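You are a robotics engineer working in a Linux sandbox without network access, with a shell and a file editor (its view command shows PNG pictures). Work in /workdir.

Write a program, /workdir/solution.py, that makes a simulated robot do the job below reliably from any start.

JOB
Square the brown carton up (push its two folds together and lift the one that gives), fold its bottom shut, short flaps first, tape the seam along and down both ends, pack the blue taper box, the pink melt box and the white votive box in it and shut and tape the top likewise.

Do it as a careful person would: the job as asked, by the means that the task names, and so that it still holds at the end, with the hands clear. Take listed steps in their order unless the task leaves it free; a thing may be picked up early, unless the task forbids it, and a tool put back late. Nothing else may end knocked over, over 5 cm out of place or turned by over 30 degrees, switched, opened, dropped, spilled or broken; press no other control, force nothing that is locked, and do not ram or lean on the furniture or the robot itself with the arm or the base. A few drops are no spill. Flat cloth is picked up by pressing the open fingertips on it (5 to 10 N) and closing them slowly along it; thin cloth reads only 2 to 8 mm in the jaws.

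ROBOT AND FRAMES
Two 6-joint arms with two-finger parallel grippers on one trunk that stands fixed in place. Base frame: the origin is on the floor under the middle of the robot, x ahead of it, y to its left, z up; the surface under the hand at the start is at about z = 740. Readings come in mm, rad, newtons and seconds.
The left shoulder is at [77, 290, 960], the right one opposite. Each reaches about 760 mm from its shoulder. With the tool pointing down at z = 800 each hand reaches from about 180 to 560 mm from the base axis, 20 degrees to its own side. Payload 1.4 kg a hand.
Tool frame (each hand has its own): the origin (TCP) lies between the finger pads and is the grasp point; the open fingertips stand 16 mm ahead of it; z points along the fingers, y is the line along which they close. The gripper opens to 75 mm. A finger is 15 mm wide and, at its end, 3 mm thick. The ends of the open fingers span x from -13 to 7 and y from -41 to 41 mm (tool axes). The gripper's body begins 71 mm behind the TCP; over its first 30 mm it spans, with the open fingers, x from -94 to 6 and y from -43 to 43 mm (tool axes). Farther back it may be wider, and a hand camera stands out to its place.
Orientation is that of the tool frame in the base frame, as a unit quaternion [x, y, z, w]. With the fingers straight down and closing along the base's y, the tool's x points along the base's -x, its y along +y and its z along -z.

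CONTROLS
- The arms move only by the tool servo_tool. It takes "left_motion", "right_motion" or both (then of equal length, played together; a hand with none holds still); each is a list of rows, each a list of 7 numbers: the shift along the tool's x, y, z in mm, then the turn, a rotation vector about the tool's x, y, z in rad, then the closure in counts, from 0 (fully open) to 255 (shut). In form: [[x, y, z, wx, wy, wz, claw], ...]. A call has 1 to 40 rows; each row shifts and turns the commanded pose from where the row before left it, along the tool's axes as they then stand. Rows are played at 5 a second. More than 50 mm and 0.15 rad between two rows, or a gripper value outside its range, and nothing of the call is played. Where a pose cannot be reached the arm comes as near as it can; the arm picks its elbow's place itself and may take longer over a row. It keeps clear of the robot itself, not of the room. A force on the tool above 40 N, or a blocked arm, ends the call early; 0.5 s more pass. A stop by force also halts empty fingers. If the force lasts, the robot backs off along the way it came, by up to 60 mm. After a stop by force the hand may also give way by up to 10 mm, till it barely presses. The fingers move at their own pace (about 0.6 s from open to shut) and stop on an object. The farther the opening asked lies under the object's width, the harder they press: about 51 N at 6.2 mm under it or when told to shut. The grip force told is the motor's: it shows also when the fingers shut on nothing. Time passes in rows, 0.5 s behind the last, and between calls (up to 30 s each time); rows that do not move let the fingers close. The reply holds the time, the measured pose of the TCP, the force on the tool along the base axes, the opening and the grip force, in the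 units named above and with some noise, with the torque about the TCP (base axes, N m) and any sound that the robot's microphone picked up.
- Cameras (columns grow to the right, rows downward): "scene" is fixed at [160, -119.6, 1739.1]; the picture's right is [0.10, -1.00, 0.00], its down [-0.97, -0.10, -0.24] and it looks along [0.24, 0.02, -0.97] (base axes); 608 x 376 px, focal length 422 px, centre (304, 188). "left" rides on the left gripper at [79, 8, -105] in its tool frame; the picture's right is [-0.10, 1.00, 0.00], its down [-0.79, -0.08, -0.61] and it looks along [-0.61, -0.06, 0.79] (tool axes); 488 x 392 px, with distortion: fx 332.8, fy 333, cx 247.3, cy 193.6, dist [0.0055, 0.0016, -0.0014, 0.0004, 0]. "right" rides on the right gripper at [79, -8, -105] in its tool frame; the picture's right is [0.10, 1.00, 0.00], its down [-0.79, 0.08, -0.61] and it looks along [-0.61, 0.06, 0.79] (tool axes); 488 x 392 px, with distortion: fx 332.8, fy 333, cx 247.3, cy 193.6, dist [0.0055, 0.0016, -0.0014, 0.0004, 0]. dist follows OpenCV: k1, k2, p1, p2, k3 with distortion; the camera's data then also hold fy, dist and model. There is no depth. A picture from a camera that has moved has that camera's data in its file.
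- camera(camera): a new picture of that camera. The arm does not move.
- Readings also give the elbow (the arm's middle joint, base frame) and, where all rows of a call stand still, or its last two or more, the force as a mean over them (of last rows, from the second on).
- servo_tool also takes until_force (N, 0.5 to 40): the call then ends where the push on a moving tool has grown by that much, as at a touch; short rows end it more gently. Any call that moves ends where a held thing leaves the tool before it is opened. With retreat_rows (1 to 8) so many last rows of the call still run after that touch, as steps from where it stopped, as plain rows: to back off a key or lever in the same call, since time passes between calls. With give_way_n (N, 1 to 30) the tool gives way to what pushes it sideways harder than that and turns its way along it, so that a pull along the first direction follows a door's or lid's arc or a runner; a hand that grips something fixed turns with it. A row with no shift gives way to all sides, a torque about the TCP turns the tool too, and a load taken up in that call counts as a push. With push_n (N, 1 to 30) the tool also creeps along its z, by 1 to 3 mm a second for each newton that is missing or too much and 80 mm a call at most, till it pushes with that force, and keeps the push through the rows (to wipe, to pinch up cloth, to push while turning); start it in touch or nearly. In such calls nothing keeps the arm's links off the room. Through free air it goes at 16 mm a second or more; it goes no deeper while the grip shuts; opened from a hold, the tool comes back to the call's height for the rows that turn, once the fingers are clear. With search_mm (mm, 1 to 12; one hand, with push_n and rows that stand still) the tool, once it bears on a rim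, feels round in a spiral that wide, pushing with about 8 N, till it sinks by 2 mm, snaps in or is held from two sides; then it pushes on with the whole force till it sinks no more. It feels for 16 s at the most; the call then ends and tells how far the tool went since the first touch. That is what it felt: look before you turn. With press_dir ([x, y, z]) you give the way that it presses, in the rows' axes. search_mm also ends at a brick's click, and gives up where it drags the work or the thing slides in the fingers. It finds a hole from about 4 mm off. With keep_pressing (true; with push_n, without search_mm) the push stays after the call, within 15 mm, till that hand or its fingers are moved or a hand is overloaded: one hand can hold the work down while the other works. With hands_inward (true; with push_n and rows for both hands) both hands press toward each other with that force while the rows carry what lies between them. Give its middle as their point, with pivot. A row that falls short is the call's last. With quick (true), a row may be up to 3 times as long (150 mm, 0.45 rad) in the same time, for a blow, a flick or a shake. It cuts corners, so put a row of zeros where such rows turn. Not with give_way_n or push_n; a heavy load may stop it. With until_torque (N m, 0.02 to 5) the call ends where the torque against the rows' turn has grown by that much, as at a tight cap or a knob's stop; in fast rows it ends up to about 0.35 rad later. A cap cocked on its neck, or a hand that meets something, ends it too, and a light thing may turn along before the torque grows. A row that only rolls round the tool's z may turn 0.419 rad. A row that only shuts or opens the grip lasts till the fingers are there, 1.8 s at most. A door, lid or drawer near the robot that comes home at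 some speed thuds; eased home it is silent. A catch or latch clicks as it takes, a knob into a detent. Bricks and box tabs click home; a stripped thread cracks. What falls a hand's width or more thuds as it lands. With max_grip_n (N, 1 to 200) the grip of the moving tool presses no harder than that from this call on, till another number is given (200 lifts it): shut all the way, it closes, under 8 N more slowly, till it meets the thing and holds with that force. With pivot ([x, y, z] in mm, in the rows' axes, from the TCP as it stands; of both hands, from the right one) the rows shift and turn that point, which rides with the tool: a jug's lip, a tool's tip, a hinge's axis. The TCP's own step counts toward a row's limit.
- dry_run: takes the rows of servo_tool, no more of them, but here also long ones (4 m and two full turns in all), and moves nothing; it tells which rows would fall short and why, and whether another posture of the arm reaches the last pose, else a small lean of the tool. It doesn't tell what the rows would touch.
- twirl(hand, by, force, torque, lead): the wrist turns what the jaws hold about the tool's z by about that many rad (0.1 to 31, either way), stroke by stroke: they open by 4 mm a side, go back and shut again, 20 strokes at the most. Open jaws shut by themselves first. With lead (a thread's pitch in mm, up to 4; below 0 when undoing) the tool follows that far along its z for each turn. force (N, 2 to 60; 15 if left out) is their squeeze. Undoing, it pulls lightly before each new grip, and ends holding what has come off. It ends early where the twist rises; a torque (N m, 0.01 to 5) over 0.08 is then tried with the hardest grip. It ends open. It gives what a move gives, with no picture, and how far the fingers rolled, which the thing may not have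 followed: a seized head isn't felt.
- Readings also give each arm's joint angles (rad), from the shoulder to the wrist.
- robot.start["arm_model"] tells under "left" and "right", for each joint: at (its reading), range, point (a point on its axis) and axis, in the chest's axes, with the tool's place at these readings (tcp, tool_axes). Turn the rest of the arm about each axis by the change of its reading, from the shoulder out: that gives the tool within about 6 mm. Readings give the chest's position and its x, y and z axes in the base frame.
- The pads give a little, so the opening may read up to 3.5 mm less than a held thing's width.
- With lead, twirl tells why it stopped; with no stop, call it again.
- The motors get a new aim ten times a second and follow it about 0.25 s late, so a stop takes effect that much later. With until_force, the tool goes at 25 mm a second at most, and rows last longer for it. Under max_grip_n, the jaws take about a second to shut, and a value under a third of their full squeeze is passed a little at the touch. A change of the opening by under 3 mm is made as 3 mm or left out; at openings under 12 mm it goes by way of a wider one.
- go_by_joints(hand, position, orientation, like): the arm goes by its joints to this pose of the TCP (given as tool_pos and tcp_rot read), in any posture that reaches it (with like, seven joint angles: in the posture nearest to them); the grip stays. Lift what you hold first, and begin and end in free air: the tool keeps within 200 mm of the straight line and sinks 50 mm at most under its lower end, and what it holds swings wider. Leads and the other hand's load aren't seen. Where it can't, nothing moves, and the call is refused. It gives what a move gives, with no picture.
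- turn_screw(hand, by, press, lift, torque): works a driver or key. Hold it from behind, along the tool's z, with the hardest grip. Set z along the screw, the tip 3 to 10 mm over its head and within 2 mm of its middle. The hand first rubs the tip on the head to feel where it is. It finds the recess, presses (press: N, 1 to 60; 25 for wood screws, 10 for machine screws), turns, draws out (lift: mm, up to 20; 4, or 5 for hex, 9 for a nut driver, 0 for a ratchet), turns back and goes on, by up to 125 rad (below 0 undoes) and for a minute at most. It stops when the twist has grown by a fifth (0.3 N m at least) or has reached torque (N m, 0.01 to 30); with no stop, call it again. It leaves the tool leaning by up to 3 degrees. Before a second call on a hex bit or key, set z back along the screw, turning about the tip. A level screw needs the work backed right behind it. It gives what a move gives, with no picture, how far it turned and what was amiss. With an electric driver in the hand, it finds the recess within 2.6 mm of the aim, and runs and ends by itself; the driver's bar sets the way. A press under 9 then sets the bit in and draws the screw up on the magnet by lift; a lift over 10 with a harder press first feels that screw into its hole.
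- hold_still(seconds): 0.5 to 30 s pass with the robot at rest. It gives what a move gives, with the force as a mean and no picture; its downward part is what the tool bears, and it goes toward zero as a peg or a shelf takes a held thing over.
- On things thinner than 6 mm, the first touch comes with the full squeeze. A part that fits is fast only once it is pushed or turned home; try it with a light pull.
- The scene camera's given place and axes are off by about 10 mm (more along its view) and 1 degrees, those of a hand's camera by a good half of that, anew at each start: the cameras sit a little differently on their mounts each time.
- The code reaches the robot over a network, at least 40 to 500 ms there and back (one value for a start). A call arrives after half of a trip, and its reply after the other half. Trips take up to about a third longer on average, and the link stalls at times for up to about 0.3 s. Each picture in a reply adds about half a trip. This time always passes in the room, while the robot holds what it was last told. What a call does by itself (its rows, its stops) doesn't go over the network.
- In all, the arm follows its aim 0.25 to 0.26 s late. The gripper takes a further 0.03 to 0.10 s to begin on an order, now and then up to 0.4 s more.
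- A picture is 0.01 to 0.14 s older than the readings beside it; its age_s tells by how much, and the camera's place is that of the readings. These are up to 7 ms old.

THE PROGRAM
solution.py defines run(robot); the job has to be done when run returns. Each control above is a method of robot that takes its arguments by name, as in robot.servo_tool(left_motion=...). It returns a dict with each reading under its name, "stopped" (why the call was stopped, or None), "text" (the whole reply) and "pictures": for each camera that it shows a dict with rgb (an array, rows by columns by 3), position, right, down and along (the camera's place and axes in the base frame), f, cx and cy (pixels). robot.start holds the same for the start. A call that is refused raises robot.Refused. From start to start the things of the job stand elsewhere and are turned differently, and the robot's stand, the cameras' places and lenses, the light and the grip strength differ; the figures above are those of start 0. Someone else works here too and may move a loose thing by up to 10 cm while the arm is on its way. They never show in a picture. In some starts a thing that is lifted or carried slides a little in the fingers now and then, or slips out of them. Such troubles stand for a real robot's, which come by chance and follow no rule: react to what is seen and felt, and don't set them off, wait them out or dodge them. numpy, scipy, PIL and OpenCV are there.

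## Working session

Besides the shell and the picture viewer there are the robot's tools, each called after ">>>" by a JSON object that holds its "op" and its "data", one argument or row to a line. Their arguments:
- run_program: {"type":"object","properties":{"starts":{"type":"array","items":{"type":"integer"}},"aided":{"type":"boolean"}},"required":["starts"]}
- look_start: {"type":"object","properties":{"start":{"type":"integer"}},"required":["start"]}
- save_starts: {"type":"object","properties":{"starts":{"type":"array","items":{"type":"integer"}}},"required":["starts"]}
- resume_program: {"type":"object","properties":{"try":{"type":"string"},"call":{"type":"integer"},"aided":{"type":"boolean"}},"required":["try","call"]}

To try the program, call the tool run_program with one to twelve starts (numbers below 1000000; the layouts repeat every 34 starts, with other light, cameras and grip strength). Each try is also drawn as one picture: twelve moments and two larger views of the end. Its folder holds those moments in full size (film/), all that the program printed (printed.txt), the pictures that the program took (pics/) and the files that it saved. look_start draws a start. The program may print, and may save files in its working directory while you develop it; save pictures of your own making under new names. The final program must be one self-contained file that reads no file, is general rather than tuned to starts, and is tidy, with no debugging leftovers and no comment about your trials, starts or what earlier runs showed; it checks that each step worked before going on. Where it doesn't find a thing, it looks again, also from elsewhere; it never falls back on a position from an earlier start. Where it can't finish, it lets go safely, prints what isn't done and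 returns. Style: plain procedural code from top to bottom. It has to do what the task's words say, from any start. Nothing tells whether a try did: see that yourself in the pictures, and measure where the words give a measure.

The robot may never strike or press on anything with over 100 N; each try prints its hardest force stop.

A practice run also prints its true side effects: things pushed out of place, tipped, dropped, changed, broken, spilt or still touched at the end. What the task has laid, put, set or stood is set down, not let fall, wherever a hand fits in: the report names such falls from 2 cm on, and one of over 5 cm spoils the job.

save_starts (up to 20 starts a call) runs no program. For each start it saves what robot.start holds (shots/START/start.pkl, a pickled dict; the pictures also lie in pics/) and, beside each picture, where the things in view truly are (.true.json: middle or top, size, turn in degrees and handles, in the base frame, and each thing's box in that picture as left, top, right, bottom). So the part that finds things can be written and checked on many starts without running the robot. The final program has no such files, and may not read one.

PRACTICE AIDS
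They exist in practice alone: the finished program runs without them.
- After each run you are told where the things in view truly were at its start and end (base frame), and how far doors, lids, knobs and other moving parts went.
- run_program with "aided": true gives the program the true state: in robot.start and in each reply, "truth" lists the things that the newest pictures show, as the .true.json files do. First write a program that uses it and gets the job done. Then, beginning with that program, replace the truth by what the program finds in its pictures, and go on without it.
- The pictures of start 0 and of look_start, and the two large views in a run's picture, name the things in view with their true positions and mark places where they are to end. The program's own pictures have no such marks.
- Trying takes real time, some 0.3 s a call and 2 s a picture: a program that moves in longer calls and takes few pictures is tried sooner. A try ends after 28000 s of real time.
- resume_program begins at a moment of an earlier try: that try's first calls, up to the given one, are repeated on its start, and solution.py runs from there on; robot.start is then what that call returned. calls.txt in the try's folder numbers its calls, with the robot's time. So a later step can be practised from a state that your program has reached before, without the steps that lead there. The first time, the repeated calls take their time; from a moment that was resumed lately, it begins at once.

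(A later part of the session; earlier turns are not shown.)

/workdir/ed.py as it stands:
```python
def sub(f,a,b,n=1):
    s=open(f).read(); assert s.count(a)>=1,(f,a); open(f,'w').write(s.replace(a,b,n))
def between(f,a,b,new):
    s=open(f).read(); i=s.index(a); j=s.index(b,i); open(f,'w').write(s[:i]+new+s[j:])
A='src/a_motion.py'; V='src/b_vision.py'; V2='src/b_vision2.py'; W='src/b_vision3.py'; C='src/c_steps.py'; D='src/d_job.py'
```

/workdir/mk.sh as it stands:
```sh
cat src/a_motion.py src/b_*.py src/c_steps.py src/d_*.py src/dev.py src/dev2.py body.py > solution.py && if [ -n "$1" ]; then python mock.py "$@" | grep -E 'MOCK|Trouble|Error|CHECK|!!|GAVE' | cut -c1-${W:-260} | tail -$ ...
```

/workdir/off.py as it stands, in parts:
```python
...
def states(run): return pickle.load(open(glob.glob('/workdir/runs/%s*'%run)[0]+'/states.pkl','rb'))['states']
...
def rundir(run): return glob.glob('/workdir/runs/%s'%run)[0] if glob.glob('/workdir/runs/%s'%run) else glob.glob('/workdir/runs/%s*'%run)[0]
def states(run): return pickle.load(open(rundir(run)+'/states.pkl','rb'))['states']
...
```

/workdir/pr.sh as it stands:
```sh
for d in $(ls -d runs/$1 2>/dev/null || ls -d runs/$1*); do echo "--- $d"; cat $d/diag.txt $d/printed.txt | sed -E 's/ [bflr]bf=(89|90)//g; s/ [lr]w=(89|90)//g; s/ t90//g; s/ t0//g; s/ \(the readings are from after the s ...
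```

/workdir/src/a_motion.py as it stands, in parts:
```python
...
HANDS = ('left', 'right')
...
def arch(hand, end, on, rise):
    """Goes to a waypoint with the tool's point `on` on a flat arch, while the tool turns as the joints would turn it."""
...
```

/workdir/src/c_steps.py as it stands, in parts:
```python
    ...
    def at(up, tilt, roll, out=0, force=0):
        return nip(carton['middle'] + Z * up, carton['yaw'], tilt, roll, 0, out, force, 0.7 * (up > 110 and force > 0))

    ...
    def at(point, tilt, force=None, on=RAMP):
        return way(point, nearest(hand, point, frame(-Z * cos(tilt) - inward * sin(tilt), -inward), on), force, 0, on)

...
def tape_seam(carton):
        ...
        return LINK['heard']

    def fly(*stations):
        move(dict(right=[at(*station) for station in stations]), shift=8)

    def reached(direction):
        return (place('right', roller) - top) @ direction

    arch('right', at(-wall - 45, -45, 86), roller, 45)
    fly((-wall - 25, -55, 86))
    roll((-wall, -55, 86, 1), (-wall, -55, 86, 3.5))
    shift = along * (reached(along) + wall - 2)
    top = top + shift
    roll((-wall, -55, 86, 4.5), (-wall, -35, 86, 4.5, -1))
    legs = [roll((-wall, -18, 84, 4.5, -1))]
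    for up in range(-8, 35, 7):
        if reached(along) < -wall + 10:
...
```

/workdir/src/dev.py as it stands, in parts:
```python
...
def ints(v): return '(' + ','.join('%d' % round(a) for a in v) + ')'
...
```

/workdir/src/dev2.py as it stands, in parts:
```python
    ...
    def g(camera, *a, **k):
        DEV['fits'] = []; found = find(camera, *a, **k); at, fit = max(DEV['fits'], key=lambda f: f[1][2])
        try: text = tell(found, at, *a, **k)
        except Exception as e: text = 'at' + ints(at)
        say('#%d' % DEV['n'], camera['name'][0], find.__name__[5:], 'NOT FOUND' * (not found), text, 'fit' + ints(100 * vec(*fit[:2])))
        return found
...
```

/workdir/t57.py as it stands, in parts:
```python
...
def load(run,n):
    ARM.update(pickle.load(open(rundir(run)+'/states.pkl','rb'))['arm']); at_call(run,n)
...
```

```bash
cd /workdir && G='tape' W=150 sh pr.sh 094_start78 | head -30; python3 - <<'E'
exec(open('off.py').read())
old=pickle.load(open(rundir('094_start78')+'/states.pkl','rb'))
w=old['where']
print([(n,s) for n,s in w.items() if s.startswith(('take_gun','hold_shut','tape_seam'))][:30])
E
```

```text
--- runs/094_start78
#234 s standing  tape10 (399,-134,144,-3,916) err(5,-4,1,0) true(96,96,36,-8) fit(77,85)
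 #269 645s == 13 tape the bottom [15:03] root(437,-81,866) y148
   #301 tape_seam:1379 heard: rip
   #303 tape_seam:1380 heard: rip
   #304 tape_seam:1383 heard: rip
   #307 tape_seam:1386 heard: rip
   #308 tape_seam:1388 heard: rip
   #309 tape_seam:1388 heard: rip
   #310 tape_seam:1388 heard: rip
   #315 tape_seam:1391 heard: rip
   #316 tape_seam:1391 heard: rip
   #317 tape_seam:1391 heard: rip, rip
   #318 tape_seam:1391 heard: rip
   #319 tape_seam:1391 heard: rip
   #322 tape_seam:1396 heard: rip
   #328 tape_seam:1401 heard: rip
   #329 tape_seam:1401 heard: rip
   #330 tape_seam:1402 heard: rip
   #331 tape_seam:1402 heard: snap
#344 s standing  tape100 (392,-137,150,-3,916) err(5,-4,1,0) true(96,96,90,90) fit(64,77)
#352 s standing  tape100 (392,-137,150,-2,916) err(5,-5,0,0) true(96,96,90,90) fit(66,76)
#353 s standing  tape100 (392,-137,150,-2,916) err(5,-5,0,-1) true(96,96,90,90) fit(63,77)
#365 s standing  tape100 (422,-39,173,-2,916) err(7,-3,1,-1) true(96,96,90,90) fit(62,93)
[(273, 'take_gun:1319'), (274, 'take_gun:1320'), (276, 'take_gun:1324'), (285, 'take_gun:1319'), (286, 'take_gun:1320'), (288, 'take_gun:1324'), (289, 'hold_shut:1201'), (290, 'hold_shut:1202'), (291, 'hold_shut:1204'), (292, 'hold_shut:1204'), (293, 'hold_shut:1204'), (294, 'hold_shut:1204'), (295, 'hold_shut:1204'), (297, 'tape_seam:1374'), (298, 'tape_seam:1375'), (299, 'tape_seam:1376'), (300, 'tape_seam:1376'), (301, 'tape_seam:1379'), (302, 'tape_seam:1379'), (303, 'tape_seam:1380'), (304, 'tape_seam:1383'), (305, 'tape_seam:1385'), (306, 'tape_seam:1386'), (307, 'tape_seam:1386'), (308, 'tape_seam:1388'), (309, 'tape_seam:1388'), (310, 'tape_seam:1388'), (315, 'tape_seam:1391'), (316, 'tape_seam:1391'), (317, 'tape_seam:1391')]
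```

```bash
cd /workdir && python3 t75.py 094_start78 295; python3 t75.py 094_start78 295 455 -110
```

```text
0 tcp (419,-516,815) hub (430,-412,809) roller (528,-333,809) table 40 carton 55 clear 9 (-41,52,73,66,72,65)
4 tcp (481,-525,837) hub (463,-423,823) roller (530,-318,838) table 41 carton 41 clear 23 (-38,64,47,73,67,49)
8 tcp (519,-521,865) hub (487,-425,839) roller (529,-309,855) table 47 carton 34 clear 38 (-36,67,35,74,63,40)
12 tcp (562,-503,914) hub (519,-421,865) roller (530,-296,873) table 64 carton 33 clear 43 (-32,64,32,67,57,30)
16 tcp (588,-478,958) hub (544,-411,890) roller (531,-287,883) table 86 carton 38 clear 39 (-29,60,32,61,53,22)
20 tcp (609,-427,1012) hub (572,-386,923) roller (530,-273,888) table 97 carton 27 clear 31 (-24,54,34,55,48,8)
24 tcp (616,-382,1046) hub (590,-361,947) roller (533,-265,888) table 103 carton 26 clear 29 (-19,51,33,55,45,-3)
28 tcp (612,-331,1068) hub (599,-328,964) roller (534,-256,884) table 105 carton 26 clear 25 (-14,49,33,56,41,-17)
32 tcp (588,-290,1079) hub (596,-298,975) roller (535,-249,877) table 107 carton 31 clear 22 (-11,36,54,46,37,-30)
35 tcp (553,-253,1085) hub (585,-266,986) roller (539,-237,873) table 109 carton 34 clear 19 (-8,24,72,38,32,-45)
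0 tcp (419,-516,815) hub (430,-412,809) roller (528,-333,809) table 40 carton 63 clear 9 (-41,52,73,66,72,65)
4 tcp (489,-520,839) hub (471,-418,825) roller (538,-313,838) table 42 carton 54 clear 24 (-37,64,46,73,68,50)
8 tcp (531,-512,868) hub (499,-416,840) roller (543,-299,855) table 48 carton 49 clear 34 (-34,67,34,74,64,42)
12 tcp (579,-488,918) hub (538,-406,867) roller (551,-282,873) table 66 carton 36 clear 26 (-30,63,32,64,59,33)
16 tcp (608,-459,962) hub (568,-393,892) roller (557,-268,883) table 88 carton 26 clear 24 (-26,60,32,57,56,26)
20 tcp (634,-404,1016) hub (601,-363,926) roller (564,-250,888) table 97 carton 16 clear 20 (-20,54,34,49,52,14)
24 tcp (644,-356,1050) hub (623,-335,949) roller (573,-238,888) table 104 carton 17 clear 21 (-15,52,33,47,49,3)
28 tcp (644,-303,1071) hub (637,-299,967) roller (579,-225,884) table 108 carton 20 clear 20 (-10,50,33,46,45,-10)
32 tcp (630,-257,1081) hub (642,-264,977) roller (586,-213,877) table 109 carton 28 clear 19 (-6,44,44,41,41,-23)
35 tcp (610,-214,1085) hub (642,-226,986) roller (596,-198,873) table 109 carton 34 clear 19 (-2,38,53,39,37,-38)
```

```bash
cd /workdir && python3 - <<'E'
import json,glob
for s in (0,1,23):
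    f=glob.glob('shots/%d/pics/*scene.true.json'%s) or glob.glob('shots/%d/*scene*.true.json'%s)
    d=json.load(open(f[0]))
    d=d if isinstance(d,list) else d.get('things',d)
    for t in d:
        if not t['name'].startswith('brown carton '): print(s,{k:v for k,v in t.items() if k!='box'})
E
```

```text
0 {'name': 'brown carton', 'centre': [378.0, -105.0, 742.0], 'size': [210.0, 101.0, 4.0], 'yaw': -90.0, 'tilt': 0, 'foot_top_z': [740.0, 743.0]}
0 {'name': 'blue taper box', 'centre': [374.0, 208.0, 753.0], 'size': [165.0, 48.0, 26.0], 'yaw': 2.0, 'tilt': 0, 'foot_top_z': [740.0, 766.0]}
0 {'name': 'pink melt box', 'centre': [308.0, 113.0, 757.0], 'size': [105.0, 52.0, 34.0], 'yaw': 13.0, 'tilt': 0, 'foot_top_z': [740.0, 774.0]}
0 {'name': 'white votive box', 'centre': [562.0, 83.0, 760.0], 'size': [125.0, 44.0, 40.0], 'yaw': 116.0, 'tilt': 0, 'foot_top_z': [740.0, 780.0]}
0 {'name': 'purple wax rosette', 'centre': [348.0, 286.0, 766.0], 'size': [38.0, 38.0, 39.0], 'yaw': 132.0, 'tilt': 0, 'foot_top_z': [747.0, 786.0]}
0 {'name': 'teal wax rosette', 'centre': [408.0, 286.0, 766.0], 'size': [40.0, 40.0, 39.0], 'yaw': -154.0, 'tilt': 0, 'foot_top_z': [747.0, 786.0]}
0 {'name': 'pink wax bloom', 'centre': [348.0, 344.0, 766.0], 'size': [34.0, 34.0, 39.0], 'yaw': 95.0, 'tilt': 0, 'foot_top_z': [747.0, 786.0]}
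1 {'name': 'brown carton', 'centre': [354.0, -190.0, 742.0], 'size': [210.0, 101.0, 4.0], 'yaw': -69.0, 'tilt': 0, 'foot_top_z': [740.0, 743.0]}
1 {'name': 'blue taper box', 'centre': [305.0, 115.0, 753.0], 'size': [165.0, 48.0, 26.0], 'yaw': -13.0, 'tilt': 0, 'foot_top_z': [740.0, 766.0]}
1 {'name': 'pink melt box', 'centre': [280.0, -3.0, 757.0], 'size': [105.0, 52.0, 34.0], 'yaw': 1.0, 'tilt': 0, 'foot_top_z': [740.0, 774.0]}
1 {'name': 'white votive box', 'centre': [475.0, 58.0, 760.0], 'size': [125.0, 44.0, 40.0], 'yaw': -121.0, 'tilt': 0, 'foot_top_z': [740.0, 780.0]}
1 {'name': 'pink wax bloom', 'centre': [348.0, 294.0, 766.0], 'size': [34.0, 34.0, 39.0], 'yaw': 95.0, 'tilt': 0, 'foot_top_z': [747.0, 786.0]}
1 {'name': 'purple wax rosette', 'centre': [348.0, 236.0, 766.0], 'size': [38.0, 38.0, 39.0], 'yaw': 132.0, 'tilt': 0, 'foot_top_z': [747.0, 786.0]}
1 {'name': 'concrete candle trough', 'centre': [428.0, 490.0, 763.0], 'size': [250.0, 120.0, 46.0], 'yaw': -90.0, 'tilt': 0, 'foot_top_z': [740.0, 786.0]}
1 {'name': 'teal wax rosette', 'centre': [408.0, 236.0, 766.0], 'size': [40.0, 40.0, 39.0], 'yaw': -154.0, 'tilt': 0, 'foot_top_z': [747.0, 786.0]}
1 {'name': 'plant board', 'centre': [408.0, 265.0, 750.0], 'size': [112.0, 176.0, 20.0], 'yaw': -90.0, 'tilt': 0, 'foot_top_z': [740.0, 760.0]}
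1 {'name': 'tall wax cactus', 'centre': [468.0, 265.0, 782.0], 'size': [24.0, 24.0, 71.0], 'yaw': -117.0, 'tilt': 0, 'foot_top_z': [747.0, 818.0]}
23 {'name': 'brown carton', 'centre': [411.0, -144.0, 742.0], 'size': [210.0, 101.0, 4.0], 'yaw': -12.0, 'tilt': 0, 'foot_top_z': [740.0, 743.0]}
23 {'name': 'blue taper box', 'centre': [391.0, 189.0, 753.0], 'size': [165.0, 48.0, 26.0], 'yaw': -96.0, 'tilt': 0, 'foot_top_z': [740.0, 766.0]}
23 {'name': 'pink melt box', 'centre': [538.0, 227.0, 757.0], 'size': [105.0, 52.0, 34.0], 'yaw': 14.0, 'tilt': 0, 'foot_top_z': [740.0, 774.0]}
23 {'name': 'white votive box', 'centre': [541.0, 98.0, 760.0], 'size': [125.0, 44.0, 40.0], 'yaw': -38.0, 'tilt': 0, 'foot_top_z': [740.0, 780.0]}
23 {'name': 'green tape gun', 'centre': [412.0, -443.0, 769.0], 'size': [307.0, 125.0, 58.0], 'yaw': 6.0, 'tilt': 0, 'foot_top_z': [740.0, 798.0], 'handles': [[320.0, -470.0, 769.0]]}
23 {'name': 'teal wax rosette', 'centre': [408.0, 336.0, 766.0], 'size': [40.0, 40.0, 39.0], 'yaw': -154.0, 'tilt': 0, 'foot_top_z': [747.0, 786.0]}
23 {'name': 'plant board', 'centre': [408.0, 365.0, 750.0], 'size': [112.0, 176.0, 20.0], 'yaw': -90.0, 'tilt': 0, 'foot_top_z': [740.0, 760.0]}
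```

View /workdir/start0/pics/000_scene.png

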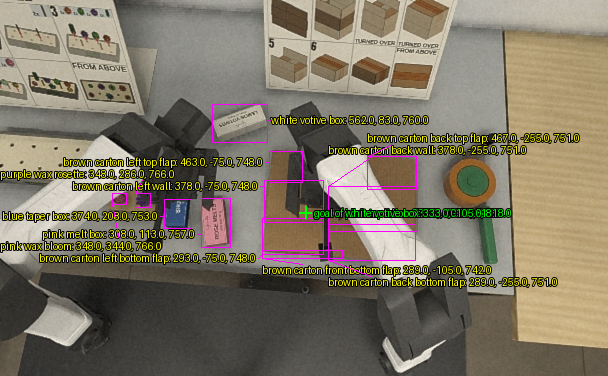

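```bash
cd /workdir && python3 - <<'E'
exec(open('ed.py').read())
sub(C,"arch('right', at(-wall - 45, -45, 86), roller, 45)","arch('right', at(-wall - 54, -45, 86), roller, 45)")
E
python3 t75.py 094_start78 295 455 -110 | tail -7; cat mm.sh; time sh mm.sh 12 4 2>&1 | tail -40
```

```text
12 tcp (580,-490,918) hub (540,-408,867) roller (554,-283,873) table 66 carton 40 clear 29 (-30,63,32,64,59,34)
16 tcp (610,-462,962) hub (570,-395,892) roller (561,-270,883) table 88 carton 30 clear 28 (-26,60,32,57,56,26)
20 tcp (636,-408,1017) hub (604,-366,926) roller (569,-252,888) table 97 carton 21 clear 25 (-20,55,34,48,52,14)
24 tcp (647,-361,1050) hub (627,-339,950) roller (578,-241,888) table 104 carton 23 clear 27 (-16,53,33,46,48,3)
28 tcp (647,-308,1072) hub (642,-303,968) roller (585,-228,884) table 108 carton 28 clear 27 (-11,50,33,45,45,-10)
32 tcp (635,-261,1081) hub (648,-268,978) roller (593,-217,877) table 110 carton 36 clear 27 (-7,45,41,42,41,-23)
35 tcp (618,-218,1085) hub (650,-231,986) roller (604,-202,873) table 109 carton 43 clear 28 (-3,41,47,42,36,-39)
sh mk.sh; for s in "$@"; do (python mock.py $s | grep -E 'MOCK|Trouble|Error|CHECK|!!|GAVE' | grep -vE "apart 2[0-4] .*tape_seam|margin [-]?[0-3] miss 0" | cut -c1-330 | uniq -f2 > /tmp/m$s.txt) & done; wait; for s in "$@"; do echo "-- $s"; cat /tmp/m$s.txt; done
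-- 12
MOCK deviations {'within_reach': 68, 'take_box': 7, 'lay_box': 0, 'hook_box': 49, 'drag_flat': 27, 'pin_lower_layer': 0, 'lift_off': 12, 'fold_flap': 23, 'crease_flap': 20, 'work': 21, 'carry': 13, 'arch': 11, 'steady': 0, 'align': 30, 'turn_over': 0, 'lower_box': 16, 'shove_contents': 9}
MOCK END, time 1403
-- 4
MOCK deviations {'within_reach': 51, 'take_box': 10, 'lay_box': 0, 'hook_box': 42, 'drag_flat': 9, 'pin_lower_layer': 7, 'lift_off': 12, 'fold_flap': 23, 'crease_flap': 20, 'work': 21, 'carry': 13, 'arch': 11, 'steady': 0, 'align': 30, 'turn_over': 0, 'lower_box': 16, 'shove_contents': 9}
MOCK END, time 1368
real	0m25.541s
user	0m49.352s
sys	0m0.163s
```

```bash
cd /workdir && python3 - <<'E'
exec(open('off.py').read())
for run in sorted(glob.glob('runs/09[134]*')):
    try: st=states(run.split('/')[1])
    except Exception as e: continue
    m={h:[] for h in HANDS}
    for n,s in st.items():
        H,room,now,_=pickle.loads(s)
        for h in HANDS:
            if H[h]['load'] is not None: m[h].append((round(now[h+'_gripper_width']),n))
    print(run,{h:sorted(v)[:2] for h,v in m.items()})
E
sh mk.sh; cp -r src old/src_095
```

```text
runs/091_start1 {'left': [(44, 73), (44, 74)], 'right': [(22, 343), (22, 344)]}
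runs/091_start11 {'left': [(44, 111), (44, 112)], 'right': []}
runs/091_start13 {'left': [(48, 50), (48, 51)], 'right': []}
runs/091_start16 {'left': [(44, 80), (44, 81)], 'right': [(22, 255), (22, 256)]}
runs/091_start2 {'left': [(44, 82), (44, 83)], 'right': [(0, 311), (22, 242)]}
runs/091_start22 {'left': [(44, 50), (44, 51)], 'right': [(22, 268), (22, 269)]}
runs/091_start23 {'left': [(44, 76), (44, 77)], 'right': [(22, 260), (22, 261)]}
runs/091_start26 {'left': [(44, 72), (44, 73)], 'right': [(22, 323), (22, 324)]}
runs/091_start30 {'left': [(48, 61), (48, 62)], 'right': []}
runs/091_start4 {'left': [(48, 50), (48, 51)], 'right': []}
runs/091_start5 {'left': [(44, 72), (44, 73)], 'right': [(22, 231), (22, 232)]}
runs/091_start9 {'left': [(51, 50), (51, 51)], 'right': []}
runs/093_start5 {'left': [(44, 72), (44, 73)], 'right': [(22, 231), (22, 232)]}
runs/094_start71 {'left': [(44, 76), (44, 77)], 'right': []}
runs/094_start72 {'left': [(44, 84), (44, 85)], 'right': []}
runs/094_start77 {'left': [(44, 96), (44, 97)], 'right': []}
runs/094_start78 {'left': [(44, 76), (44, 77)], 'right': [(22, 276), (22, 277)]}
runs/094_start79 {'left': [(44, 102), (44, 103)], 'right': []}
runs/094_start80 {'left': [(44, 98), (44, 99)], 'right': []}
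runs/094_start81 {'left': [(44, 84), (44, 85)], 'right': []}
runs/094_start83 {'left': [(44, 79), (44, 80)], 'right': []}
runs/094_start86 {'left': [(44, 85), (44, 86)], 'right': [(22, 328), (22, 329)]}
runs/094_start87 {'left': [(44, 80), (44, 81)], 'right': []}
runs/094_start88 {'left': [(44, 99), (44, 100)], 'right': [(0, 343), (22, 320)]}
runs/094_start93 {'left': [(44, 89), (44, 90)], 'right': []}
```

```bash
cd /workdir && W=170 sh pr.sh 091_start2 | tail -22; python3 - <<'E'
exec(open('off.py').read())
for run,a,b in (('091_start2',296,316),('094_start88',334,346)):
    old=pickle.load(open(rundir(run)+'/states.pkl','rb')); w=old.get('where') or {}
    for n,s in old['states'].items():
        if a<=n<=b:
            H,room,now,tr=pickle.loads(s); g=tr.get('green tape gun')
            print(run,n,w.get(n),now['time_s'],ints(now['right_tool_pos']),now['right_gripper_width'],now['right_finger_force'],ints(g['centre']),g['yaw'],g['tilt'],now.get('stopped'))
E
```

```text
#250 s standing  at(418,-101,145,-4,84,92,30,40) fit(61,93)
   #290 tape_seam:1387 right hand out of reach, approached as far as the arm can: row 7 (row 7: the arm would meet the robot's body; short by 5.0 mm and 0.017 rad)
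!! #292 tape the bottom: a move fell short tape:1571 tape_seam:1387 fly:1358
  root(583,50,866) y141 bbf=34 btf=-12 fbf=37 lbf=91 lw=87 rbf=92 rw=87
#304 s gun  (427,-416,72) err(2,-2,1) fit(73,100)
#305 s standing  at(522,-16,144,-4,90,90,90,90) fit(68,90)
   #309 take_gun:1313 stopped in row 5 (right hand): the held thing left the tool
!! #311 tape the bottom: stopped in row 5 (right hand): the held thing left the tool; the comma tape:1568 take_gun:1313
  root(568,47,866) y144 btf=-9
#316 s gun  (453,-446,61) err(2,-2,1) fit(72,100)
#318 r gun  (453,-446,61) err(0,1,1) fit(78,77)
#329 s gun  (425,-420,68) err(1,-2,1) fit(74,100)
#330 s standing  at(522,-16,144,-4,90,90,90,90) fit(67,90)
!! #341 tape the bottom: a pose is out of reach tape_seam:1363 travel:462 route:439
  root(568,19,866) y146 bbf=19 btf=-7 fbf=60 lbf=91 lw=87 rbf=93 rw=87
   #343 grip:368 stopped in row 1 (left hand): the force on the tool passed its limit at 40 N
#356 s gun  (425,-423,69) err(1,-2,2) fit(73,100)
#357 s standing  at(512,-60,146,-4,90,90,90,90) fit(65,90)
!! #368 tape the bottom: a pose is out of reach tape_seam:1363 travel:462 route:439
  root(534,-35,866) y152 bbf=19 btf=-6 fbf=30 ftf=-7 lbf=91 lw=87 rbf=92 rw=87
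 #379 933s == 13 GAVE UP root(533,-27,866) y155
GAVE UP at 13 tape the bottom a pose is out of reach [13, 13, 13, 13]
091_start2 296 park:481 754.5 (170,56,1121) 21.9 57.5 (251,32,1080) -20.0 95 None
091_start2 298 put_gun_down:1561 766.2 (402,-534,841) 21.9 57.6 (416,-452,824) 70.0 11 None
091_start2 299 lay_gun:1317 767.5 (408,-526,799) 21.9 57.7 (421,-445,788) 70.0 8 None
091_start2 300 lay_gun:1319 769.1 (412,-528,782) 21.9 58.1 (424,-446,777) 70.0 4 None
091_start2 302 lay_gun:1322 772.2 (395,-568,862) 59.9 0.1 (427,-450,769) 72.0 0 None
091_start2 303 park:481 776.0 (-14,-608,1056) 59.9 0.1 (427,-450,769) 72.0 0 None
091_start2 304 shoot:488 776.0 (-14,-608,1056) 59.9 0.1 (427,-450,769) 72.0 0 None
091_start2 305 shoot:488 776.0 (-14,-608,1056) 59.9 0.1 (427,-450,769) 72.0 0 None
091_start2 306 take_gun:1308 782.2 (409,-554,852) 59.9 0.1 (427,-450,769) 72.0 0 None
091_start2 307 take_gun:1309 783.7 (418,-530,772) 59.9 0.0 (427,-450,769) 72.0 0 None
091_start2 311 anchor:260 788.9 (420,-518,885) 0.0 44.1 (446,-479,769) 61.0 0 None
091_start2 313 lift_off:380 792.2 (417,-514,999) 0.0 44.8 (446,-479,769) 61.0 0 None
091_start2 315 park:481 796.9 (-12,-603,1050) 0.0 44.7 (446,-479,769) 61.0 0 None
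091_start2 316 shoot:488 796.9 (-12,-603,1050) 0.0 44.7 (446,-479,769) 61.0 0 None
094_start88 334 hold_shut:1202 834.4 (418,-536,874) 21.8 59.0 (430,-457,862) 68.0 1 None
094_start88 335 hold_shut:1204 836.0 (419,-536,874) 21.8 58.8 (430,-457,862) 68.0 1 None
094_start88 336 hold_shut:1204 837.4 (418,-536,874) 21.8 59.0 (430,-457,863) 68.0 1 None
094_start88 337 hold_shut:1204 838.8 (419,-536,874) 21.8 58.3 (430,-457,863) 68.0 1 None
094_start88 338 hold_shut:1204 840.3 (419,-537,875) 21.8 59.3 (430,-457,863) 68.0 1 None
094_start88 339 hold_shut:1204 841.7 (419,-537,875) 21.8 58.9 (430,-457,863) 68.0 1 None
094_start88 340 shoot:492 841.7 (419,-537,875) 21.8 58.9 (430,-457,863) 68.0 1 None
094_start88 343 anchor:262 849.1 (514,-431,1105) 0.0 45.3 (695,-466,769) 83.0 0 None
094_start88 346 lift_off:384 853.8 (514,-431,1105) 0.0 45.6 (695,-466,769) 83.0 0 None
```

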